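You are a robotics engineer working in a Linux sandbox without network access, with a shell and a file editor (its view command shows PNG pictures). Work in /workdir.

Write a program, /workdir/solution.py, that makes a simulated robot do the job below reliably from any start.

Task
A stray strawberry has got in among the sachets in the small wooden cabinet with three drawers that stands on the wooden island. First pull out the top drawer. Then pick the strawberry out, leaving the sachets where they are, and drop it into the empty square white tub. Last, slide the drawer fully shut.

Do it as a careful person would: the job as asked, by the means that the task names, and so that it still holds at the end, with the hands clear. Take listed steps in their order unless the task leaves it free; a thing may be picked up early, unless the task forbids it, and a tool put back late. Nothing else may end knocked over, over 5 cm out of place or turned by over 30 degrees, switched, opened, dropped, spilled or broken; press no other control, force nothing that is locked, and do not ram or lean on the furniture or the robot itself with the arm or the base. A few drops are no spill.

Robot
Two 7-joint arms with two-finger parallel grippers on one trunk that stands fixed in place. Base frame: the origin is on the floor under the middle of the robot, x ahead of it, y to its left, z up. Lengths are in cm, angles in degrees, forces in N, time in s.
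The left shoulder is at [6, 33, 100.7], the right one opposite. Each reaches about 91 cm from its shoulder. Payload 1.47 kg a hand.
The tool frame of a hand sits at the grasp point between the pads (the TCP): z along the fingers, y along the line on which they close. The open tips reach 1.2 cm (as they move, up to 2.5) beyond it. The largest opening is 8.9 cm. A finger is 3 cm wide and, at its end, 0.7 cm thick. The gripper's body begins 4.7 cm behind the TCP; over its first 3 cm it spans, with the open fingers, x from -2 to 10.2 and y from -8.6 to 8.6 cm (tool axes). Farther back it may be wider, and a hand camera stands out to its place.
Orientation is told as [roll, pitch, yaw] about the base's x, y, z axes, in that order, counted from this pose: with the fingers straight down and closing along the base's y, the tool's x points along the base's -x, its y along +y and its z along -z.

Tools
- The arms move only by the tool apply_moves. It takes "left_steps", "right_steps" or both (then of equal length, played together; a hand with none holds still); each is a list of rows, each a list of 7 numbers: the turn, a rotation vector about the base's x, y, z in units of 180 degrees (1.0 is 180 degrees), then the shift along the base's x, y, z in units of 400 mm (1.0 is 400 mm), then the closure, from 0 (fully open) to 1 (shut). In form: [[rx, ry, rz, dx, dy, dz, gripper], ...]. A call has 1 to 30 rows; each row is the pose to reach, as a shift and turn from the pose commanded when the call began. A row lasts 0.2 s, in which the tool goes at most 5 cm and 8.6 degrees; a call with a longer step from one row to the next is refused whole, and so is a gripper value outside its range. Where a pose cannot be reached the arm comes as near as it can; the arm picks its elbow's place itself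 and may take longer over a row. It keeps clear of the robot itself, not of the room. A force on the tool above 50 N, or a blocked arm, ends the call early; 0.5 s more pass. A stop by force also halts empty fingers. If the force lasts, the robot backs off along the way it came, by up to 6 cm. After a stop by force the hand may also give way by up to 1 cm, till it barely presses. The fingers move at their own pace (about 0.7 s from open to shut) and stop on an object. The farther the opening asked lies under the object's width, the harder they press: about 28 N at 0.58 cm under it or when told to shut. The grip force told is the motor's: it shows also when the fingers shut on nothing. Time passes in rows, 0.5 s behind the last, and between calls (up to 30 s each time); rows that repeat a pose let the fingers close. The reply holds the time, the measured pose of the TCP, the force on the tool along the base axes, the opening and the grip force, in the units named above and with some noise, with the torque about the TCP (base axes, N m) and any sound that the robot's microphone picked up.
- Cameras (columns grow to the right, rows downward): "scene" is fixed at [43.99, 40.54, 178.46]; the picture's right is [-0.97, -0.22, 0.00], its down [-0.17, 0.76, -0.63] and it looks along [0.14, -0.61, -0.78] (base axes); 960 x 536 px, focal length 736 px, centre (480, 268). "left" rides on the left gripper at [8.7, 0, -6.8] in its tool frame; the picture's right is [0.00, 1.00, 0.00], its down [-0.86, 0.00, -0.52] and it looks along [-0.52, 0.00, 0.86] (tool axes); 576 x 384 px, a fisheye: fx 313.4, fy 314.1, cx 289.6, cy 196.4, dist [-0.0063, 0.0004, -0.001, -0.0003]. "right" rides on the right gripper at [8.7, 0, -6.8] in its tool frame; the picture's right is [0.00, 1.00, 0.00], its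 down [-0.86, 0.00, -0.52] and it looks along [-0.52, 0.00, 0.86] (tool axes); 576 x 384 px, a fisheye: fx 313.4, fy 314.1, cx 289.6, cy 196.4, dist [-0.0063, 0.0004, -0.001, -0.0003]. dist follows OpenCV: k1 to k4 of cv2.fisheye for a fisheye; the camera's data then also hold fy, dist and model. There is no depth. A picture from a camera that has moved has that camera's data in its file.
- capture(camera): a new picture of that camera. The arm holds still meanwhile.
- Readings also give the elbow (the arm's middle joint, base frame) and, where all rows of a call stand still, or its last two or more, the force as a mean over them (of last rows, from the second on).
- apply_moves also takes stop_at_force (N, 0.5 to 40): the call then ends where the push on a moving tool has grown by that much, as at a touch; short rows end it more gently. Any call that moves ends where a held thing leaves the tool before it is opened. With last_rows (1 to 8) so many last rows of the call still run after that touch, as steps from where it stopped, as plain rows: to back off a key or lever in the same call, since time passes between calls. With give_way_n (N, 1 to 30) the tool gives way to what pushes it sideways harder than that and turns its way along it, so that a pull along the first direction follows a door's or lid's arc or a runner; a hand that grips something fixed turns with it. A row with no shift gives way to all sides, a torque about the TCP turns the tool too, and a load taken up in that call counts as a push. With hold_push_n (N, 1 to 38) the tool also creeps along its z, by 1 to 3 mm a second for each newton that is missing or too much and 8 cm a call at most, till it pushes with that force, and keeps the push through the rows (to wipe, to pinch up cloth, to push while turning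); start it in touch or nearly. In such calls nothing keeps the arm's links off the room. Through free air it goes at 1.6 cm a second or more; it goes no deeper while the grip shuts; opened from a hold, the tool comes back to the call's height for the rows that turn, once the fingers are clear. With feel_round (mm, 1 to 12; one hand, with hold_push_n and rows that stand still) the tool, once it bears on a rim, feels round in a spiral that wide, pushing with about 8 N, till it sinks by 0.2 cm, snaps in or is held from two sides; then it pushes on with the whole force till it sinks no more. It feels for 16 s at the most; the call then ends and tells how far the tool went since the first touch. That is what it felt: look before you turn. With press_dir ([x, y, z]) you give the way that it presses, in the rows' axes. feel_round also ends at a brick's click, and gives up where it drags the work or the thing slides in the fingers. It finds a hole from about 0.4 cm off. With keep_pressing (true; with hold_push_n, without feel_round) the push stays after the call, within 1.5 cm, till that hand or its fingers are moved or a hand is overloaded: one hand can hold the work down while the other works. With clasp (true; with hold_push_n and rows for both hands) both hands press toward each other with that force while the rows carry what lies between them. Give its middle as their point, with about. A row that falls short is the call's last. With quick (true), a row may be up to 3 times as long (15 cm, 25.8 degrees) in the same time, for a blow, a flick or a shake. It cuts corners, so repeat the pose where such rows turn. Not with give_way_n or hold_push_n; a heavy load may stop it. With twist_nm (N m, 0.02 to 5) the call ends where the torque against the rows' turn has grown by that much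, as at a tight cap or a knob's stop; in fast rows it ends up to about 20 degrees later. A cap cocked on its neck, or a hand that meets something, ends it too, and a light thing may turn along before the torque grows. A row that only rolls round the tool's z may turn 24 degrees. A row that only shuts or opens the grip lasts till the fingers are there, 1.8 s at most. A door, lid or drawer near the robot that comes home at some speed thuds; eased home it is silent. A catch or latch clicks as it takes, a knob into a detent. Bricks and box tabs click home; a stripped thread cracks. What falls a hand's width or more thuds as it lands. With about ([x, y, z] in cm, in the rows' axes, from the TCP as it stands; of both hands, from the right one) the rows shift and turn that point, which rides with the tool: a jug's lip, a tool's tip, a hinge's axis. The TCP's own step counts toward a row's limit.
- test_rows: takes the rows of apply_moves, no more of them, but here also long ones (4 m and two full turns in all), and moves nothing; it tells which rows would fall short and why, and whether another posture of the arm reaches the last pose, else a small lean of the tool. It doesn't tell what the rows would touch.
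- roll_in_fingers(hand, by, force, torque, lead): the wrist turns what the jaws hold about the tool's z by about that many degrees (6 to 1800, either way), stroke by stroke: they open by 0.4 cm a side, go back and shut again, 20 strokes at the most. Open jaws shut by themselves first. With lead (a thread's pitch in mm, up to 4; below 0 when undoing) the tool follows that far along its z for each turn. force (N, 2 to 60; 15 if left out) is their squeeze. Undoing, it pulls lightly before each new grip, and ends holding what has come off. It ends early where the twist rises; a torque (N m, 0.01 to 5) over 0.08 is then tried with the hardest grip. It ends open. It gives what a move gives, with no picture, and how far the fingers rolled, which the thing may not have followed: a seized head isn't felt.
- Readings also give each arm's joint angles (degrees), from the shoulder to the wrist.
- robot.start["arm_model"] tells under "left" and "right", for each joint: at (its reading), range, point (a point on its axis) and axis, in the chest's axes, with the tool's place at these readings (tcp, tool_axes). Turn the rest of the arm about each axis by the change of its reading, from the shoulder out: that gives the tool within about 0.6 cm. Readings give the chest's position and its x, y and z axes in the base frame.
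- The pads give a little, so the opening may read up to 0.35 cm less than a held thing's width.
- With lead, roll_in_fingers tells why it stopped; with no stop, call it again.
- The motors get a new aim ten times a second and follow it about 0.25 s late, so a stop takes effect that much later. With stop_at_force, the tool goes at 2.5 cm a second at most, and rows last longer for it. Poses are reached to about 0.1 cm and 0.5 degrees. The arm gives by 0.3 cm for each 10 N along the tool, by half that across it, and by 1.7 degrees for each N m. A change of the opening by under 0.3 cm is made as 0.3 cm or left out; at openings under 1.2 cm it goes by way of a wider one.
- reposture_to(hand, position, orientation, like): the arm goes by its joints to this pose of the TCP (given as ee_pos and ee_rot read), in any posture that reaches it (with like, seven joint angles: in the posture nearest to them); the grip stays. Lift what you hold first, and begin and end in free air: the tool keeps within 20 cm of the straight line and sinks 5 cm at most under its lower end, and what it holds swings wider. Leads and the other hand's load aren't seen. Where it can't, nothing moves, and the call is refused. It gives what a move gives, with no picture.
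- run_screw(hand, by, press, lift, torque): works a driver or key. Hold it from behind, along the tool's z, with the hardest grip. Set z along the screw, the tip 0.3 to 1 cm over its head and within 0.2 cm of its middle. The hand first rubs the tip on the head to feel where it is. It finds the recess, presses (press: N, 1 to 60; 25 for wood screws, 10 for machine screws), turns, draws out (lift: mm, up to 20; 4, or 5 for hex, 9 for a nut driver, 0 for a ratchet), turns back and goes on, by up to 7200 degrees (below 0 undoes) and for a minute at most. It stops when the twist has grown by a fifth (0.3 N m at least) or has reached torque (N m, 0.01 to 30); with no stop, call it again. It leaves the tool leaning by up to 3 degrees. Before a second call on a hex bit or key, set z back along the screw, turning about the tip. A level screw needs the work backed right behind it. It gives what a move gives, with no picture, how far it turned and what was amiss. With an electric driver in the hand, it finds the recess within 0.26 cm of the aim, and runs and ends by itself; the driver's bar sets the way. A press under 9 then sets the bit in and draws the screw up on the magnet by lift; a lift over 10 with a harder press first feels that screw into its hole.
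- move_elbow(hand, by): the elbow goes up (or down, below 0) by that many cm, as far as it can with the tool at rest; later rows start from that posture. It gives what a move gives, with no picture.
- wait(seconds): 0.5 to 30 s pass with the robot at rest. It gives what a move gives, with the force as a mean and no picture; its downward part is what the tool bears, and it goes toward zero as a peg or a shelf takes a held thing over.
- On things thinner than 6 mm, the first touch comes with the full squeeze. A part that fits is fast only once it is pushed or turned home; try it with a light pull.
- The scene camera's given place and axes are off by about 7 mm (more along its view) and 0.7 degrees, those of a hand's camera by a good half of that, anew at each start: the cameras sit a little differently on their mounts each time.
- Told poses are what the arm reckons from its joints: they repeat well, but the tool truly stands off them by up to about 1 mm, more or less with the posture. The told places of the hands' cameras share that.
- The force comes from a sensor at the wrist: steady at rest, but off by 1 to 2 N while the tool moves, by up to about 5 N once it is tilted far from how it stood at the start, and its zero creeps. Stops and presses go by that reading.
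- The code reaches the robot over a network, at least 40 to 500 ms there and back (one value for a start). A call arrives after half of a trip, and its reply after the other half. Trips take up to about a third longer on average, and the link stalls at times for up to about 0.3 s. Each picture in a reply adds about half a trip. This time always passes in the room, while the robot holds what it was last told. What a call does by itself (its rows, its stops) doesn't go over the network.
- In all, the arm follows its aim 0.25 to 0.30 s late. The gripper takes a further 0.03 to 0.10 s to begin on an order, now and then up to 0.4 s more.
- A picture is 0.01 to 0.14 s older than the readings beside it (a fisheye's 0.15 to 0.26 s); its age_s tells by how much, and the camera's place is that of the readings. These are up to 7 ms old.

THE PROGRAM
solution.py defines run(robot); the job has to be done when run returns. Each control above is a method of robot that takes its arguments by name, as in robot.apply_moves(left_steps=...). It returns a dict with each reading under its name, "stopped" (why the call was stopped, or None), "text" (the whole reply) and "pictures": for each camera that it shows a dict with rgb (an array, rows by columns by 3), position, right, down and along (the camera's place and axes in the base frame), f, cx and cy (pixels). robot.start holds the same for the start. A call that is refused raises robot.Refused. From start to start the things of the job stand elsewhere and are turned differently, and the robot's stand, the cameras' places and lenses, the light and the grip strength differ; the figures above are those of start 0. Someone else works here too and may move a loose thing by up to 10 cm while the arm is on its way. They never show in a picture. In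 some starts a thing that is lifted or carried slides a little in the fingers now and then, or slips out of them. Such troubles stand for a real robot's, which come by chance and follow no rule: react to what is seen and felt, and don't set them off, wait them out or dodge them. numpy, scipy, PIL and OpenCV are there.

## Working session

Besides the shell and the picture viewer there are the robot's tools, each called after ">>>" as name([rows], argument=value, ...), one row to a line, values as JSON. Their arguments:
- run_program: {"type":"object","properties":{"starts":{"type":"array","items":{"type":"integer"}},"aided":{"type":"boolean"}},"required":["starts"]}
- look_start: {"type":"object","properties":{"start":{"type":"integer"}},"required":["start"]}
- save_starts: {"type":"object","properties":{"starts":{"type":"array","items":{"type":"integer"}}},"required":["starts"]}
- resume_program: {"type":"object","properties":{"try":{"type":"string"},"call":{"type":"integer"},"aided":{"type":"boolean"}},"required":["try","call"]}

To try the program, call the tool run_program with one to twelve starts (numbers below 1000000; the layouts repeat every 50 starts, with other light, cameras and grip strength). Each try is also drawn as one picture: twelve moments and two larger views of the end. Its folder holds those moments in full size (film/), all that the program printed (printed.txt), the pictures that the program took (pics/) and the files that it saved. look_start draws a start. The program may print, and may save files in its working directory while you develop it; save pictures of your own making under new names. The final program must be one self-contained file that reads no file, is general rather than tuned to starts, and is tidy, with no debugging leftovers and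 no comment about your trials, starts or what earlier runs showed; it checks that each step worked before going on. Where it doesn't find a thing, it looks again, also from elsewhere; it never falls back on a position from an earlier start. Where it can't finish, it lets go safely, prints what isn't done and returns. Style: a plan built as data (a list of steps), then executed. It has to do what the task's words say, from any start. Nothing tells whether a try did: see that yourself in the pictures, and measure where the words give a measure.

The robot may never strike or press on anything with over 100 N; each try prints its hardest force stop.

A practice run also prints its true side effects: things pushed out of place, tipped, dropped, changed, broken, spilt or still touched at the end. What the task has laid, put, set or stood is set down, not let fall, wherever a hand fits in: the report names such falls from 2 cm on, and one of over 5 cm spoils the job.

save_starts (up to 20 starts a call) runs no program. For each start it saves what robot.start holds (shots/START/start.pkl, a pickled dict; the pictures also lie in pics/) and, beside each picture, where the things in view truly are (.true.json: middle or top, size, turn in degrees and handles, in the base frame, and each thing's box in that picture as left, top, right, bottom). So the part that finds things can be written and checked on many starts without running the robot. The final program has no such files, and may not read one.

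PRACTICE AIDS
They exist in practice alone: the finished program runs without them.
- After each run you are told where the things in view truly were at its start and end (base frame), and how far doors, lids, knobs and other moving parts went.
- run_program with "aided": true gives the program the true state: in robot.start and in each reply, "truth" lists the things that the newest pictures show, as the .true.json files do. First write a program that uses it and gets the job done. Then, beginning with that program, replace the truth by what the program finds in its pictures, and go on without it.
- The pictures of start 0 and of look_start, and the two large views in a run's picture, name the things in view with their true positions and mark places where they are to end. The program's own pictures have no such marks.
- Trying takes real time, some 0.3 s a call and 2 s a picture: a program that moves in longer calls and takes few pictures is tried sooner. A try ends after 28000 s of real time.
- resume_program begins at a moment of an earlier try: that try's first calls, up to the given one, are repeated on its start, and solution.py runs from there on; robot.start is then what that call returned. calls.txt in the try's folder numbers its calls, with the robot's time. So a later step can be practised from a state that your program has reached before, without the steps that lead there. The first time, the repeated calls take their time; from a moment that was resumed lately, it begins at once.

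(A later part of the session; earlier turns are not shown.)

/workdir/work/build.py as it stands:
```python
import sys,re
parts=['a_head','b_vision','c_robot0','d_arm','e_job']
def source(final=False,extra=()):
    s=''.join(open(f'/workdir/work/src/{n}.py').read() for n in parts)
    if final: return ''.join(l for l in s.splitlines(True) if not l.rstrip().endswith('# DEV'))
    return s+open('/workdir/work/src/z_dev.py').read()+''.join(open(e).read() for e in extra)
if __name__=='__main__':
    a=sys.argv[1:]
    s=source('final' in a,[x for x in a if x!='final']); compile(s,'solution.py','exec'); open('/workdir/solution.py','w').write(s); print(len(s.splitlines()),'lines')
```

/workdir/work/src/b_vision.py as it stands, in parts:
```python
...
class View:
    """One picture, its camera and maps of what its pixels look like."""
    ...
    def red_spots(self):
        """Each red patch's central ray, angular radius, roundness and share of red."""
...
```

```bash
cd /workdir; head -8 runs/011_start0/printed.txt
```

```text
3.32
3.65>3.67 0.1N 1.6s | 3.34>3.31 0.3N 1.6s | 3.03>3.12 4.7N 0.9s | still>3.12 5.0N 1.7s | move>3.12 5.0N 2.1s | 4.60>4.56 0.1N 1.2s SIZE 
3.70>3.67 0.0N 1.2s | 3.39>3.36 0.0N 1.0s | 3.08>3.17 2.8N 1.5s | move>3.17 2.1N 2.1s | 4.60>4.56 0.1N 1.2s SIZE 
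3.60>3.55 0.0N 1.2s | 3.29>3.31 0.7N 1.5s | 2.98>2.95 0.7N 1.8s STOP | move>3.00 0.1N 2.2s | 4.60>4.56 0.0N 1.1s SIZE 3.0
3.75>3.76 0.0N 1.6s | 3.44>3.48 0.1N 0.9s | 3.13>3.08 0.0N 1.0s | still>3.08 0.0N 1.6s | move>3.08 0.0N 2.2s | 4.60>4.56 0.1N 1.2s SIZE 
3.65>3.67 0.0N 1.2s | 3.34>3.36 0.1N 1.5s | 3.03>3.00 0.4N 1.5s | move>3.00 0.9N 2.2s | 4.60>4.60 0.1N 1.6s SIZE 
3.70>3.72 0.0N 1.2s | 3.39>3.40 0.0N 1.5s | 3.08>3.12 0.0N 1.0s | move>3.12 0.1N 2.2s | 4.60>4.60 0.0N 1.2s SIZE 3.02
3.60>3.60 0.0N 1.6s | 3.29>3.31 0.0N 1.5s | 2.98>3.00 0.0N 1.6s | still>3.00 0.2N 1.6s | move>3.00 0.9N 2.1s | 4.60>4.60 0.0N 1.2s SIZE 
```

```bash
cd /workdir; cat > work/x1.py <<'E'


def run(robot):
    S = dict(t=robot.start["time_s"])
    def call(tag, rows, **k):
        r = robot.apply_moves(right_steps=rows, **k); S["r"] = r
        out = "%s>%.2f %.1fN %.1fs%s" % (tag, r["right_grip_width"], r["right_grasp_force"], r["time_s"] - S["t"], " STOP" if r["stopped"] else ""); S["t"] = r["time_s"]
        return out
    def grip(w, dz=0.0): return call("%.2f" % w, [[0, 0, 0, 0, 0, dz / 40, 1 - w / 8.88]])
    def wait():
        r = robot.wait(seconds=1.0); S["t"] = r["time_s"]; S["r"] = r; return "wait>%.2f %.1fN" % (r["right_grip_width"], r["right_grasp_force"])
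    def size():
        v = View("right", robot.capture(camera="right")["pictures"]["right"], np.zeros((1, 4)))
        s = max(v.red_spots(), key=lambda s: s.radius); return round(s.radius * 13.0 / np.sqrt(s.roundness) * 2, 2)
    L = size(); print(L); dents = 0
    for k in range(45):
        log = [grip(L + 0.6, 0.4), grip(L - 0.28, -0.4), wait()]
        if S["r"]["right_grasp_force"] < 1.2:
            log.append(grip(4.6)); new = size(); log.append("SIZE %.2f" % new); dents += new < L - 0.12; L = new
        print(k, " | ".join(log))
        if L < 2.4: break
    print("dents", dents, "of", k + 1, grip(4.6), size())
E
cd work; python3 build.py x1.py
```

```text
1396 lines
```

>>> resume_program(try="008_start0", call=28)

```text
start 0: the program ran to its end; ended at 309 s after 186 calls; force stops 0; side effects: berry broken; picture: runs/012_start0/film.png
truly, at the start (base frame, cm): sweetener drawer middle [79.8, -7.3, 113.2], slid to 0.0 (shut 0.0, open 12.0); strawberry middle [81.2, -7.3, 112.4], turned -89.0 degrees; plastic tub middle [67.1, 3.1, 93.0], turned 15.0 degrees
truly, at the end (base frame, cm): sweetener drawer middle [67.8, -7.5, 113.2], slid to 11.98 (shut 0.0, open 12.0); strawberry middle [68.9, -7.7, 112.4], turned -89.0 degrees; plastic tub middle [67.1, 3.1, 93.0], turned 15.0 degrees; sweetener sachet middle [68.8, -11.9, 111.3], turned -84.0 degrees; sweetener sachet middle [68.7, -2.9, 111.3], turned -80.0 degrees; sweetener sachet middle [74.8, -11.9, 111.3], turned -78.0 degrees; sweetener sachet middle [74.6, -2.9, 111.3], turned -83.0 degrees; salt drawer middle [79.8, -7.3, 102.6], slid to 0.0 (shut 0.0, open 12.0); salt sachet middle [80.6, -2.8, 100.7], turned -100.0 degrees; sachet caddy middle [85.7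, -7.2, 104.5], turned -89.0 degrees; pepper drawer middle [79.8, -7.3, 92.0], slid to 0.0 (shut 0.0, open 12.0); pepper sachet middle [80.6, -2.8, 90.1], turned -93.0 degrees; pager middle [80.4, 12.2, 88.9], turned -89.0 degrees; pager middle [91.4, 12.3, 88.9], turned -89.0 degrees; call key middle [73.9, 25.4, 91.7], slid to -0.0 (shut 0.0, open 0.3); 9 key middle [77.6, 25.5, 91.7], slid to -0.0 (shut 0.0, open 0.3)
truly, parts that move: sweetener drawer slides from 0 (shut) to 120 (open) mm: 0 at the start, 0 to 120 on the way, 119.8 at the end; salt drawer slides from 0 (shut) to 120 (open) mm: 0 at the start, 0 to 0 on the way, 0 at the end; pepper drawer slides from 0 (shut) to 120 (open) mm: 0 at the start, 0 to 0 on the way, 0 at the end; call key slides from 0 (shut) to 3 (open) mm: -0 at the start, -0 to -0 on the way, -0 at the end; 9 key slides from 0 (shut) to 3 (open) mm: -0 at the start, -0 to -0 on the way, -0 at the end
16>3.12 0.1N 1.4s | 2.28>2.35 1.2N 1.0s | wait>2.35 0.8N | 4.60>4.63 0.1N 1.4s | SIZE 2.56
15 3.16>3.17 0.1N 1.5s | 2.28>2.33 1.2N 1.5s | wait>2.33 1.2N
16 3.16>3.19 0.1N 0.9s | 2.28>2.33 0.9N 1.6s | wait>2.35 0.9N | 4.60>4.63 0.0N 1.4s | SIZE 2.56
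17 3.16>3.12 0.2N 1.8s | 2.28>2.33 1.7N 1.0s | wait>2.33 1.7N
18 3.16>3.19 0.0N 1.5s | 2.28>2.33 1.2N 1.6s | wait>2.33 0.8N | 4.60>4.63 0.2N 1.2s | SIZE 2.58
19 3.18>3.12 0.1N 1.9s | 2.30>2.35 0.9N 1.5s | wait>2.35 1.1N | 4.60>4.56 0.1N 1.2s | SIZE 2.58
20 3.18>3.17 0.1N 1.8s | 2.30>2.33 2.1N 1.6s | wait>2.33 1.0N | 4.60>4.60 0.1N 1.1s | SIZE 2.58
21 3.18>3.19 0.1N 1.5s | 2.30>2.35 1.5N 1.6s | wait>2.35 1.8N
22 3.18>3.17 0.1N 1.6s | 2.30>2.35 0.4N 1.6s | wait>2.35 0.0N | 4.60>4.56 0.1N 1.2s | SIZE 2.57
23 3.17>3.17 0.1N 1.8s | 2.29>2.33 1.4N 1.6s | wait>2.33 1.4N
24 3.17>3.19 0.1N 1.0s | 2.29>2.35 0.5N 1.5s | wait>2.35 1.3N
25 3.17>3.17 0.1N 1.6s | 2.29>2.33 1.6N 1.5s | wait>2.33 1.8N
26 3.17>3.19 0.0N 1.5s | 2.29>2.35 1.0N 1.0s | wait>2.35 1.5N
27 3.17>3.12 0.0N 0.9s | 2.29>2.35 0.2N 1.0s | wait>2.35 0.6N | 4.60>4.56 0.1N 1.1s | SIZE 2.56
28 3.16>3.17 0.1N 1.9s | 2.28>2.33 1.2N 1.6s | wait>2.33 1.5N
29 3.16>3.12 0.0N 1.5s | 2.28>2.35 0.4N 1.5s | wait>2.35 1.2N
30 3.16>3.17 0.1N 1.0s | 2.28>2.33 2.0N 1.0s | wait>2.33 0.6N | 4.60>4.60 0.0N 1.2s | SIZE 2.58
31 3.18>3.19 0.0N 1.9s | 2.30>2.35 0.6N 1.0s | wait>2.35 0.9N | 4.60>4.63 0.1N 1.1s | SIZE 2.58
32 3.18>3.12 0.1N 1.4s | 2.30>2.35 0.4N 1.6s | wait>2.35 0.7N | 4.60>4.56 0.0N 1.2s | SIZE 2.59
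33 3.19>3.17 0.0N 1.8s | 2.31>2.33 1.4N 1.6s | wait>2.33 1.6N
34 3.19>3.19 0.1N 1.5s | 2.31>2.35 0.9N 1.0s | wait>2.35 1.4N
35 3.19>3.17 0.0N 1.0s | 2.31>2.35 1.4N 1.0s | wait>2.35 0.0N | 4.60>4.56 0.0N 1.4s | SIZE 2.56
36 3.16>3.17 0.1N 1.8s | 2.28>2.33 1.8N 1.0s | wait>2.33 2.0N
37 3.16>3.12 0.0N 1.5s | 2.28>2.35 0.7N 1.5s | wait>2.35 0.8N | 4.60>4.63 0.1N 1.2s | SIZE 2.57
38 3.17>3.17 0.0N 1.9s | 2.29>2.33 1.6N 1.6s | wait>2.33 1.3N
39 3.17>3.19 0.1N 1.5s | 2.29>2.35 1.2N 1.6s | wait>2.35 1.0N | 4.60>4.63 0.0N 1.2s | SIZE 2.56
40 3.16>3.12 0.0N 1.3s | 2.28>2.33 2.1N 1.6s | wait>2.33 1.2N
41 3.16>3.19 0.1N 1.5s | 2.28>2.33 1.2N 1.6s | wait>2.35 0.7N | 4.60>4.63 0.0N 1.2s | SIZE 2.59
42 3.19>3.24 0.0N 1.3s | 2.31>2.35 0.7N 1.6s | wait>2.35 0.9N | 4.60>4.56 0.1N 1.4s | SIZE 2.59
43 3.19>3.17 0.0N 1.9s | 2.31>2.33 1.9N 1.6s | wait>2.33 1.2N
44 3.19>3.19 0.1N 1.5s | 2.31>2.35 0.3N 1.0s | wait>2.35 1.1N | 4.60>4.63 0.1N 1.1s | SIZE 2.60
dents 2 of 45 4.60>4.63 0.1N 1.4s 2.61
```

```bash
cd /workdir; cat runs/012_start0/printed.txt
```

```text
3.32
0 3.92>3.89 0.1N 2.0s | 3.04>3.17 2.9N 1.6s | wait>3.17 3.5N
1 3.92>3.92 0.1N 1.5s | 3.04>3.17 3.5N 1.6s | wait>3.17 3.3N
2 3.92>3.92 0.0N 1.5s | 3.04>3.12 4.3N 1.0s | wait>3.12 4.4N
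3 3.92>3.89 0.0N 1.7s | 3.04>3.17 3.5N 1.5s | wait>3.17 3.5N
4 3.92>3.92 0.0N 1.5s | 3.04>3.17 3.2N 1.5s | wait>3.17 2.9N
5 3.92>3.92 0.0N 1.5s | 3.04>2.95 0.0N 2.4s STOP | wait>2.95 0.1N | 4.60>4.56 0.1N 1.2s | SIZE 2.82
6 3.42>3.36 0.1N 1.9s | 2.54>2.64 9.6N 1.2s | wait>2.52 0.1N | 4.60>4.60 0.0N 1.4s | SIZE 2.57
7 3.17>3.19 0.1N 1.3s | 2.29>2.33 1.4N 1.9s STOP | wait>2.33 0.8N | 4.60>4.60 0.1N 1.2s | SIZE 2.56
8 3.16>3.19 0.2N 1.3s | 2.28>2.35 1.4N 1.5s | wait>2.35 0.5N | 4.60>4.63 0.0N 1.2s | SIZE 2.58
9 3.18>3.12 0.0N 1.8s | 2.30>2.35 0.5N 1.6s | wait>2.35 0.8N | 4.60>4.56 0.1N 1.2s | SIZE 2.57
10 3.17>3.17 0.1N 1.3s | 2.29>2.33 1.7N 1.0s | wait>2.33 1.4N
11 3.17>3.19 0.1N 1.0s | 2.29>2.35 0.6N 1.0s | wait>2.35 0.6N | 4.60>4.63 0.0N 1.2s | SIZE 2.58
12 3.18>3.17 0.0N 1.9s | 2.30>2.35 0.6N 1.6s | wait>2.35 0.8N | 4.60>4.56 0.1N 1.2s | SIZE 2.58
13 3.18>3.17 0.0N 1.3s | 2.30>2.33 1.4N 1.0s | wait>2.33 1.1N | 4.60>4.60 0.1N 1.1s | SIZE 2.56
14 3.16>3.12 0.1N 1.4s | 2.28>2.35 1.2N 1.0s | wait>2.35 0.8N | 4.60>4.63 0.1N 1.4s | SIZE 2.56
15 3.16>3.17 0.1N 1.5s | 2.28>2.33 1.2N 1.5s | wait>2.33 1.2N
16 3.16>3.19 0.1N 0.9s | 2.28>2.33 0.9N 1.6s | wait>2.35 0.9N | 4.60>4.63 0.0N 1.4s | SIZE 2.56
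17 3.16>3.12 0.2N 1.8s | 2.28>2.33 1.7N 1.0s | wait>2.33 1.7N
18 3.16>3.19 0.0N 1.5s | 2.28>2.33 1.2N 1.6s | wait>2.33 0.8N | 4.60>4.63 0.2N 1.2s | SIZE 2.58
19 3.18>3.12 0.1N 1.9s | 2.30>2.35 0.9N 1.5s | wait>2.35 1.1N | 4.60>4.56 0.1N 1.2s | SIZE 2.58
20 3.18>3.17 0.1N 1.8s | 2.30>2.33 2.1N 1.6s | wait>2.33 1.0N | 4.60>4.60 0.1N 1.1s | SIZE 2.58
21 3.18>3.19 0.1N 1.5s | 2.30>2.35 1.5N 1.6s | wait>2.35 1.8N
22 3.18>3.17 0.1N 1.6s | 2.30>2.35 0.4N 1.6s | wait>2.35 0.0N | 4.60>4.56 0.1N 1.2s | SIZE 2.57
23 3.17>3.17 0.1N 1.8s | 2.29>2.33 1.4N 1.6s | wait>2.33 1.4N
24 3.17>3.19 0.1N 1.0s | 2.29>2.35 0.5N 1.5s | wait>2.35 1.3N
25 3.17>3.17 0.1N 1.6s | 2.29>2.33 1.6N 1.5s | wait>2.33 1.8N
26 3.17>3.19 0.0N 1.5s | 2.29>2.35 1.0N 1.0s | wait>2.35 1.5N
27 3.17>3.12 0.0N 0.9s | 2.29>2.35 0.2N 1.0s | wait>2.35 0.6N | 4.60>4.56 0.1N 1.1s | SIZE 2.56
28 3.16>3.17 0.1N 1.9s | 2.28>2.33 1.2N 1.6s | wait>2.33 1.5N
29 3.16>3.12 0.0N 1.5s | 2.28>2.35 0.4N 1.5s | wait>2.35 1.2N
30 3.16>3.17 0.1N 1.0s | 2.28>2.33 2.0N 1.0s | wait>2.33 0.6N | 4.60>4.60 0.0N 1.2s | SIZE 2.58
31 3.18>3.19 0.0N 1.9s | 2.30>2.35 0.6N 1.0s | wait>2.35 0.9N | 4.60>4.63 0.1N 1.1s | SIZE 2.58
32 3.18>3.12 0.1N 1.4s | 2.30>2.35 0.4N 1.6s | wait>2.35 0.7N | 4.60>4.56 0.0N 1.2s | SIZE 2.59
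33 3.19>3.17 0.0N 1.8s | 2.31>2.33 1.4N 1.6s | wait>2.33 1.6N
34 3.19>3.19 0.1N 1.5s | 2.31>2.35 0.9N 1.0s | wait>2.35 1.4N
35 3.19>3.17 0.0N 1.0s | 2.31>2.35 1.4N 1.0s | wait>2.35 0.0N | 4.60>4.56 0.0N 1.4s | SIZE 2.56
36 3.16>3.17 0.1N 1.8s | 2.28>2.33 1.8N 1.0s | wait>2.33 2.0N
37 3.16>3.12 0.0N 1.5s | 2.28>2.35 0.7N 1.5s | wait>2.35 0.8N | 4.60>4.63 0.1N 1.2s | SIZE 2.57
38 3.17>3.17 0.0N 1.9s | 2.29>2.33 1.6N 1.6s | wait>2.33 1.3N
39 3.17>3.19 0.1N 1.5s | 2.29>2.35 1.2N 1.6s | wait>2.35 1.0N | 4.60>4.63 0.0N 1.2s | SIZE 2.56
40 3.16>3.12 0.0N 1.3s | 2.28>2.33 2.1N 1.6s | wait>2.33 1.2N
41 3.16>3.19 0.1N 1.5s | 2.28>2.33 1.2N 1.6s | wait>2.35 0.7N | 4.60>4.63 0.0N 1.2s | SIZE 2.59
42 3.19>3.24 0.0N 1.3s | 2.31>2.35 0.7N 1.6s | wait>2.35 0.9N | 4.60>4.56 0.1N 1.4s | SIZE 2.59
43 3.19>3.17 0.0N 1.9s | 2.31>2.33 1.9N 1.6s | wait>2.33 1.2N
44 3.19>3.19 0.1N 1.5s | 2.31>2.35 0.3N 1.0s | wait>2.35 1.1N | 4.60>4.63 0.1N 1.1s | SIZE 2.60
dents 2 of 45 4.60>4.63 0.1N 1.4s 2.61
```

```bash
cd /workdir; cat > work/x0.py <<'E'


class X:
    def __init__(s, robot): s.robot = robot; s.t = robot.start["time_s"]; s.r = robot.start; s.L = 3.3
    def call(s, tag, rows, **k):
        r = s.r = s.robot.apply_moves(right_steps=rows, **k)
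        out = "%s>%.2f %.1fN %.2fs%s" % (tag, r["right_grip_width"], r["right_grasp_force"], r["time_s"] - s.t, " STOP" if r["stopped"] else ""); s.t = r["time_s"]
        return out
    def grip(s, w, n=1, dz=0.0, **kw): return s.call("%.2f" % w, [[0, 0, 0, 0, 0, dz * (k + 1) / n / 40, 1 - w / 8.88] for k in range(n)], **kw)
    def wait(s, t=0.5):
        r = s.r = s.robot.wait(seconds=t); s.t = r["time_s"]; return "wait>%.2f %.1fN" % (r["right_grip_width"], r["right_grasp_force"])
    def size(s):
        v = View("right", s.robot.capture(camera="right")["pictures"]["right"], np.zeros((1, 4)))
        m = (v.looks["red"] > 0.5)[220:360, 220:360]; return round(m.any(0).sum() * 3.3 / 83, 2)
    def cycles(s, count, close, opener=lambda s: s.grip(s.L + 0.6)):
        dents = 0
        for k in range(count):
            log = [opener(s), *close(s), s.wait()]
            if s.r["right_grasp_force"] < 1.2:
                log.append(s.grip(4.6)); new = s.size(); log.append("SIZE %.2f" % new); dents += new < s.L - 0.12; s.L = new
            print(k, " | ".join(log))
            if s.L < 2.55: break
        print("dents", dents, "of", k + 1, s.grip(4.6), s.size())
E
cat > work/x1.py <<'E'


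def run(robot):
    x = X(robot); print(x.size()); print(x.grip(4.6, 1, 0.35), x.size())
    x.cycles(16, lambda s: [s.grip(s.L - 0.28, 2)], lambda s: s.grip(s.L + 0.15))
E
cd work; python3 build.py x0.py x1.py
```

```text
1402 lines
```

>>> resume_program(try="008_start0", call=28)

```text
start 0: the program ran to its end; ended at 142 s after 55 calls; force stops 0; side effects: berry broken; picture: runs/013_start0/film.png
truly, at the start (base frame, cm): sweetener drawer middle [79.8, -7.3, 113.2], slid to 0.0 (shut 0.0, open 12.0); strawberry middle [81.2, -7.3, 112.4], turned -89.0 degrees; plastic tub middle [67.1, 3.1, 93.0], turned 15.0 degrees
truly, at the end (base frame, cm): sweetener drawer middle [67.8, -7.5, 113.2], slid to 12.0 (shut 0.0, open 12.0); strawberry middle [69.3, -7.6, 112.4], turned -89.0 degrees; plastic tub middle [67.1, 3.1, 93.0], turned 15.0 degrees; sweetener sachet middle [68.8, -12.0, 111.3], turned -84.0 degrees; sweetener sachet middle [68.6, -3.0, 111.3], turned -80.0 degrees; sweetener sachet middle [74.8, -11.9, 111.3], turned -78.0 degrees; sweetener sachet middle [74.6, -2.9, 111.3], turned -83.0 degrees; salt drawer middle [79.8, -7.3, 102.6], slid to 0.0 (shut 0.0, open 12.0); salt sachet middle [80.6, -2.8, 100.7], turned -100.0 degrees; sachet caddy middle [85.7, -7.2, 104.5], turned -89.0 degrees; pepper drawer middle [79.8, -7.3, 92.0], slid to 0.0 (shut 0.0, open 12.0); pepper sachet middle [80.6, -2.8, 90.1], turned -93.0 degrees; pager middle [80.4, 12.2, 88.9], turned -89.0 degrees; pager middle [91.4, 12.3, 88.9], turned -89.0 degrees; call key middle [73.9, 25.4, 91.7], slid to -0.0 (shut 0.0, open 0.3); 9 key middle [77.6, 25.5, 91.7], slid to -0.0 (shut 0.0, open 0.3)
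truly, parts that move: sweetener drawer slides from 0 (shut) to 120 (open) mm: 0 at the start, 0 to 120 on the way, 120 at the end; salt drawer slides from 0 (shut) to 120 (open) mm: 0 at the start, 0 to 0 on the way, 0 at the end; pepper drawer slides from 0 (shut) to 120 (open) mm: 0 at the start, 0 to 0 on the way, 0 at the end; call key slides from 0 (shut) to 3 (open) mm: -0 at the start, -0 to -0 on the way, -0 at the end; 9 key slides from 0 (shut) to 3 (open) mm: -0 at the start, -0 to -0 on the way, -0 at the end
3.3
4.60>4.60 0.1N 1.50s 3.18
0 3.45>3.48 0.1N 1.70s | 3.02>3.17 3.1N 1.40s | wait>3.17 3.6N
1 3.45>3.40 0.0N 1.50s | 3.02>3.12 4.6N 1.40s | wait>3.12 4.7N
2 3.45>3.48 0.2N 1.50s | 3.02>3.12 3.5N 1.40s | wait>3.12 3.5N
3 3.45>3.40 0.1N 1.50s | 3.02>3.17 2.9N 1.20s | wait>3.17 2.9N
4 3.45>3.44 0.0N 0.90s | 3.02>3.24 0.1N 1.90s STOP | wait>2.95 0.1N | 4.60>4.56 0.1N 1.20s | SIZE 2.78
5 2.93>2.95 0.0N 1.50s | 2.50>2.68 5.5N 1.40s | wait>2.68 5.0N
6 2.93>2.95 0.0N 1.00s | 2.50>2.68 6.4N 2.00s | wait>2.68 6.3N
7 2.93>2.92 0.0N 1.50s | 2.50>2.64 6.8N 1.60s | wait>2.64 7.6N
8 2.93>2.92 0.0N 1.60s | 2.50>2.68 6.0N 2.10s | wait>2.68 6.5N
9 2.93>2.92 0.1N 1.60s | 2.50>2.68 5.9N 1.80s | wait>2.68 6.1N
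10 2.93>2.92 0.1N 1.50s | 2.50>2.68 5.6N 1.90s | wait>2.68 5.5N
11 2.93>2.92 0.0N 1.60s | 2.50>2.68 5.4N 1.70s | wait>2.68 4.9N
12 2.93>2.95 0.0N 1.60s | 2.50>2.68 6.9N 1.60s | wait>2.68 7.0N
13 2.93>2.92 0.2N 1.50s | 2.50>2.68 5.7N 2.20s | wait>2.68 6.3N
14 2.93>2.92 0.1N 1.50s | 2.50>2.64 7.1N 1.60s | wait>2.64 6.9N
15 2.93>2.92 0.0N 1.50s | 2.50>2.68 6.9N 1.60s | wait>2.68 6.6N
dents 1 of 16 4.60>4.60 0.0N 1.30s 2.78
```

```bash
cd /workdir; ls; ls work work/src; wc -l work/src/*; cat work/build.py
```

```text
pics
runs
shots
solution.py
start0
work
work:
base.py
build.py
cam.py
data.py
dims.pkl
e1.py
e2.py
e3.py
f1.txt
f2.txt
fitdims.py
kin.py
m0.png
m10.png
m20.png
montage.py
ov.py
ovg.py
ovg2.py
src
t_find.py
t_follow.py
t_plan.py
t_sach.py
t_tub.py
x0.py
x1.py
z.png
z2.png

work/src:
a_head.py
b_vision.py
c_robot0.py
d_arm.py
e_job.py
z_dev.py
   89 work/src/a_head.py
  466 work/src/b_vision.py
   47 work/src/c_robot0.py
  134 work/src/d_arm.py
  589 work/src/e_job.py
   49 work/src/z_dev.py
 1374 total
import sys,re
parts=['a_head','b_vision','c_robot0','d_arm','e_job']
def source(final=False,extra=()):
    s=''.join(open(f'/workdir/work/src/{n}.py').read() for n in parts)
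    if final: return ''.join(l for l in s.splitlines(True) if not l.rstrip().endswith('# DEV'))
    return s+open('/workdir/work/src/z_dev.py').read()+''.join(open(e).read() for e in extra)
if __name__=='__main__':
    a=sys.argv[1:]
    s=source('final' in a,[x for x in a if x!='final']); compile(s,'solution.py','exec'); open('/workdir/solution.py','w').write(s); print(len(s.splitlines()),'lines')
```

```bash
cd /workdir/work; cat src/a_head.py src/c_robot0.py src/d_arm.py
```

```text
"""Take a stray strawberry out of a cabinet's top drawer, drop it into a tub and shut the drawer.

Lengths are in cm, angles in degrees, forces in N. The cabinet and the tub are found by fitting
their shapes to the pictures; the same fit corrects the cameras' mounting errors. The job itself
is the list PLAN at the end of the file.
"""
import contextlib
import functools
import itertools
from collections import Counter, namedtuple

import cv2
import numpy as np
from scipy.ndimage import map_coordinates
from scipy.spatial.transform import Rotation

UP = np.array([0.0, 0.0, 1.0])
ISLAND_TOP = 88.0
BERRY_RADIUS = 1.35
BERRY_MEAN_RADIUS = 1.5
FULL_OPENING = 8.88


class Trouble(Exception):
    """A step did not work out."""


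# ---------------------------------------------------------------- geometry

def unit(v):
    v = np.asarray(v, float)
    return v / np.maximum(np.linalg.norm(v, axis=-1, keepdims=True), 1e-9)


def wrap(angle):
    return (np.asarray(angle) + 180.0) % 360.0 - 180.0


def bearing(v):
    return np.degrees(np.arctan2(v[1], v[0]))


def heading(angle):
    a = np.radians(angle)
    return np.stack([np.cos(a), np.sin(a), np.zeros_like(a)], -1)


def turn(vectors):
    """Rotation matrices for rotation vectors in degrees."""
    vectors = np.asarray(vectors, float)
    flat = Rotation.from_rotvec(np.radians(vectors).reshape(-1, 3)).as_matrix()
    return flat.reshape(vectors.shape[:-1] + (3, 3))


def ramp(x, zero, one):
    return np.clip((x - zero) / (one - zero), 0.0, 1.0)


def grid(*axes):
    return np.stack(np.meshgrid(*axes, indexing="ij"), -1).reshape(-1, len(axes)).astype(float)


def box(x0, x1, y0, y1, z0, z1):
    return np.array([[x0, y0, z0], [x1, y1, z1]], float)


def box_distance(points, boxes):
    """Distance of points from the nearest of some boxes, negative inside."""
    nearest = np.full(points.shape[:-1], np.inf, np.float32)
    coords = [np.ascontiguousarray(points[..., k], np.float32) for k in range(3)]
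    for low, high in np.asarray(boxes, np.float32):
        gaps = [np.maximum(low[k] - c, c - high[k]) for k, c in enumerate(coords)]
        outside = np.sqrt(sum(np.maximum(g, 0) ** 2 for g in gaps))
        inside = np.minimum(np.maximum(np.maximum(gaps[0], gaps[1]), gaps[2]), 0)
        nearest = np.minimum(nearest, outside + inside)
    return nearest


def screened(points, eye, boxes):
    """Which points have one of the boxes between them and the eye."""
    way = eye - points
    way[np.abs(way) < 1e-9] = 1e-9
    hidden = np.zeros(len(points), bool)
    for low, high in boxes:
        a, b = (low + 0.03 - points) / way, (high - 0.03 - points) / way
        enter, leave = np.minimum(a, b).max(1), np.maximum(a, b).min(1)
        hidden |= (leave > np.maximum(enter, 0)) & (enter < 1)
    return hidden


# ---------------------------------------------------------------- the robot

FINGERS_DOWN = np.diag([-1.0, 1.0, -1.0])
FINGER_HALF_WIDTH = 1.55
CAMERA_PLACE = np.array([8.7, 0.0, -6.8])
CAMERA_SIGHT = np.array([-0.42, 0.0, 0.91])


def fingertip(opening):
    """How far the fingertips reach beyond the TCP."""
    return np.sqrt(5.5 ** 2 - (opening / 2 - 0.9) ** 2) - 3.0


@functools.lru_cache(64)
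def hand_shape(opening, spacing):
    """Points on the surface of the gripper, its camera and the wrist, in tool axes."""
    tip, half = fingertip(opening), opening / 2

    def slab(z0, z1, x0, x1, y0, y1, spacing):
        """Surface of a solid whose x and y spans run from x0, y0 at z0 to x1, y1 at z1."""
        spans = [max(np.ptp(x0), np.ptp(x1)), max(np.ptp(y0), np.ptp(y1)), abs(z1 - z0)]
        steps = [max(spacing, 0.8), max(spacing, 0.8), spacing]
        t = grid(*[np.linspace(0, 1, int(np.ceil(s / d)) + 1) for s, d in zip(spans, steps)])
        t = t[np.any((t == 0) | (t == 1), 1)]
        x = np.outer(1 - t[:, 2], x0) + np.outer(t[:, 2], x1)
        y = np.outer(1 - t[:, 2], y0) + np.outer(t[:, 2], y1)
        return np.column_stack([x[:, 0] + t[:, 0] * np.diff(x)[:, 0], y[:, 0] + t[:, 1] * np.diff(y)[:, 0],
                                z0 + t[:, 2] * (z1 - z0)])

    pad, back, link = (half, half + 0.75), (half, half + 1.3), (half, half + 2.0)
    knuckle = (half, min(half + 5.0, 8.7))
    finger = np.vstack([
        slab(tip, tip - 3.9, (-1.55, 1.55), (-1.55, 1.55), pad, pad, spacing),
        slab(tip - 0.9, tip - 4.0, (-0.8, 0.8), (-0.8, 0.8), back, back, spacing),
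        slab(tip - 3.9, tip - 7.0, (-1.5, 1.5), (-1.5, 1.5), link, knuckle, spacing),
        slab(tip - 7.0, tip - 9.5, (-0.8, 0.8), (-0.8, 0.8), knuckle, knuckle, max(spacing, 1.0))])
    wide = max(spacing, 1.2)
    return np.vstack([
        finger, finger * [1, -1, 1],
        slab(-4.7, -8.0, (-2.2, 2.2), (-2.75, 2.75), (-5.1, 5.1), (-5.1, 5.1), spacing),
        slab(-8.0, -15.0, (-2.75, 2.75), (-3.8, 3.8), (-5.1, 5.1), (-4.8, 4.8), wide),
        slab(-15.0, -29.0, (-4.2, 4.2), (-4.2, 4.2), (-4.2, 4.2), (-4.2, 4.2), 2.5),
        slab(-8.3, -12.2, (-5.8, -3.3), (-5.8, -3.3), (-1.7, 1.7), (-1.7, 1.7), wide),
        slab(-6.3, -10.0, (7.4, 11.0), (7.4, 11.0), (-1.3, 1.3), (-1.3, 1.3), wide),
        slab(-8.6, -13.0, (7.0, 9.0), (2.0, 4.5), (-0.6, 0.6), (-0.6, 0.6), wide)])



def tool_axes(poses):
    """The tool's axes at hand poses.

    A hand pose is the TCP's x, y and z, the fingers' lean from straight down toward x and toward
    y, and their twist. The twist is not wrapped: it tells which way round the wrist has rolled.
    """
    poses = np.asarray(poses, float)
    lean = np.stack([poses[..., 4], -poses[..., 3], 0 * poses[..., 3]], -1)
    return turn(lean) @ turn(UP * poses[..., 5:]) @ FINGERS_DOWN


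def shifted(pose, shift):
    return pose + np.r_[shift, 0, 0, 0]


def drawn_back(pose, distance):
    return shifted(pose, -distance * tool_axes(pose)[:, 2])


def sweep(start, goal):
    """About how far the hand's parts travel between two poses."""
    change = goal - start
    return np.linalg.norm(change[..., :3], axis=-1) + 0.2 * np.linalg.norm(change[..., 3:], axis=-1)


def poses_between(start, goal, spacing):
    return np.linspace(start, goal, int(sweep(start, goal) / spacing) + 2)


class Arm:
    """One arm: its readings, its reach and straight moves of its hand."""

    TCP_TO_WRIST = 24.68
    WRIST_OFFSET = 7.6
    SHOULDER_TO_WRIST = 64.88

    def __init__(self, robot, side):
        self.robot, self.side = robot, side
        self.sign = 1 if side == "left" else -1
        start = robot.start
        in_chest = np.array(start["arm_model"][side]["point"][0])
        self.shoulder = start["chest position"] + in_chest @ np.array(start["chest axes"])
        self.read(start)
        self.asked_opening = FULL_OPENING

    def read(self, reply):
        def reading(name):
            return np.array(reply[f"{self.side}_{name}"], float)

        self.axes = Rotation.from_euler("xyz", reading("ee_rot"), degrees=True).as_matrix() @ FINGERS_DOWN
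        fingers = self.axes[:, 2]
        lean = unit(fingers[:2]) * np.degrees(np.arccos(np.clip(-fingers[2], -1, 1)))
        twist = bearing(turn([-lean[1], lean[0], 0]) @ -self.axes[:, 0])
        middle = 120 * self.sign
        self.pose = np.r_[reading("ee_pos"), lean, middle + wrap(twist - middle)]
        self.elbow, self.force = reading("elbow"), reading("force")
        self.opening, self.grip_force = float(reading("grip_width")), float(reading("grasp_force"))
        self.angles = reading("joint angles")  # DEV

    def balls(self):
        """Balls (x, y, z, radius) that cover the arm, to leave it out of the pictures."""
        tcp, fingers = self.pose[:3], self.axes[:, 2]
        flange = tcp - self.TCP_TO_WRIST * fingers
        aside = np.cross(np.cross(fingers, self.elbow - flange), fingers)
        wrist = flange + self.WRIST_OFFSET * unit(aside)
        links = [(self.shoulder, self.elbow, 7.5), (self.elbow, wrist, 6.5),
                 (wrist, flange, 6.0), (flange, tcp - 9 * fingers, 5.0)]
        hand = hand_shape(self.opening, 0.8)
        hand = hand[(hand[:, 2] > -8) & (hand[:, 0] < 5)] @ self.axes.T + tcp
        parts = [(np.linspace(a, b, 10), radius) for a, b, radius in links] + [(hand, 0.5)]
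        return np.vstack([np.column_stack([points, np.full(len(points), r)]) for points, r in parts])

    def poses(self, point, in_tool, tilt, azimuth, roll):
        """Poses that bring tool points onto a point, with the fingers tilted toward an azimuth.

        At roll 0 the camera is under the fingers, at 90 on their inner side, at 180 over them.
        """
        tilt, azimuth, roll = np.broadcast_arrays(np.atleast_1d(tilt), azimuth, roll)
        poses = np.column_stack([np.zeros((len(tilt), 3)), tilt[:, None] * heading(azimuth)[:, :2],
                                 azimuth + self.sign * roll])
        poses[:, :3] = point - (tool_axes(poses) @ np.asarray(in_tool, float)[..., None])[..., 0]
        return poses

    def toward(self, point):
        return bearing(point - self.shoulder)

    def spare_reach(self, poses):
        """How much farther the arm could stretch at these poses."""
        fingers = tool_axes(poses)[..., 2]
        span = poses[..., :3] - self.TCP_TO_WRIST * fingers - self.shoulder
        along = np.sum(span * fingers, -1)
        across = np.linalg.norm(np.cross(span, fingers), axis=-1)
        return self.SHOULDER_TO_WRIST - np.hypot(along, across - self.WRIST_OFFSET)

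    def rows(self, poses):
        turns = Rotation.from_matrix(tool_axes(poses) @ self.axes.T).as_rotvec(degrees=True)
        closure = np.full(len(poses), 1 - self.asked_opening / FULL_OPENING)
        rows = np.column_stack([turns / 180, (poses[:, :3] - self.pose[:3]) / 40, closure])
        return {f"{self.side}_steps": rows.tolist()}

    def can_follow(self, path):
        """Whether the robot finds the way through these poses within the arm's reach."""
        legs = list(zip([self.pose] + path, path))
        spacing = max(sum(sweep(*leg) for leg in legs) / (29 - len(legs)), 2.0)
        poses = np.vstack([poses_between(*leg, spacing)[1:] for leg in legs])
        text = self.robot.test_rows(**self.rows(poses))["text"]
        if "fall short" in text: note("test_rows", np.round(path, 1).tolist(), text)  # DEV
        return "fall short" not in text

    def move(self, goal, pace=2.5, **options):
        """Go straight to a pose, by pace cm a row on average. Returns why it stopped, if it did."""
        change = goal - self.pose
        extent = max(np.linalg.norm(change[:3]), 0.55 * (np.linalg.norm(change[3:5]) + abs(change[5])))
        share = np.linspace(0, 1, int(extent / pace) + 3)[1:]
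        poses = self.pose + np.outer(share * share * (3 - 2 * share), change)
        for batch in np.array_split(poses, len(poses) // 25 + 1):
            reply = self.robot.apply_moves(**self.rows(batch), **options)
            self.read(reply)
            note("move", self.side, goal.round(1), "->", (self.pose - goal).round(2), self.angles.round(), "F", self.force, "grip", self.opening, self.grip_force, reply["stopped"], [l for l in reply["text"].split("\n") if l.startswith("heard") or "reach" in l], t=reply["time_s"])  # DEV
            if reply["stopped"]:
                return str(reply["stopped"])
        return "out of reach" if sweep(self.pose, goal) > 1.0 else None

    def go(self, goal, pace=2.5, **options):
        stopped = self.move(goal, pace, **options)
        if stopped:
            raise Trouble(f"the {self.side} hand stopped on its way: {stopped}")

    def set_opening(self, opening):
        self.asked_opening = min(opening, FULL_OPENING)
        self.read(self.robot.apply_moves(**self.rows(np.tile(self.pose, (2, 1)))))
        note("grip", round(opening, 2), "->", self.opening, self.grip_force, "F", self.force)  # DEV
```

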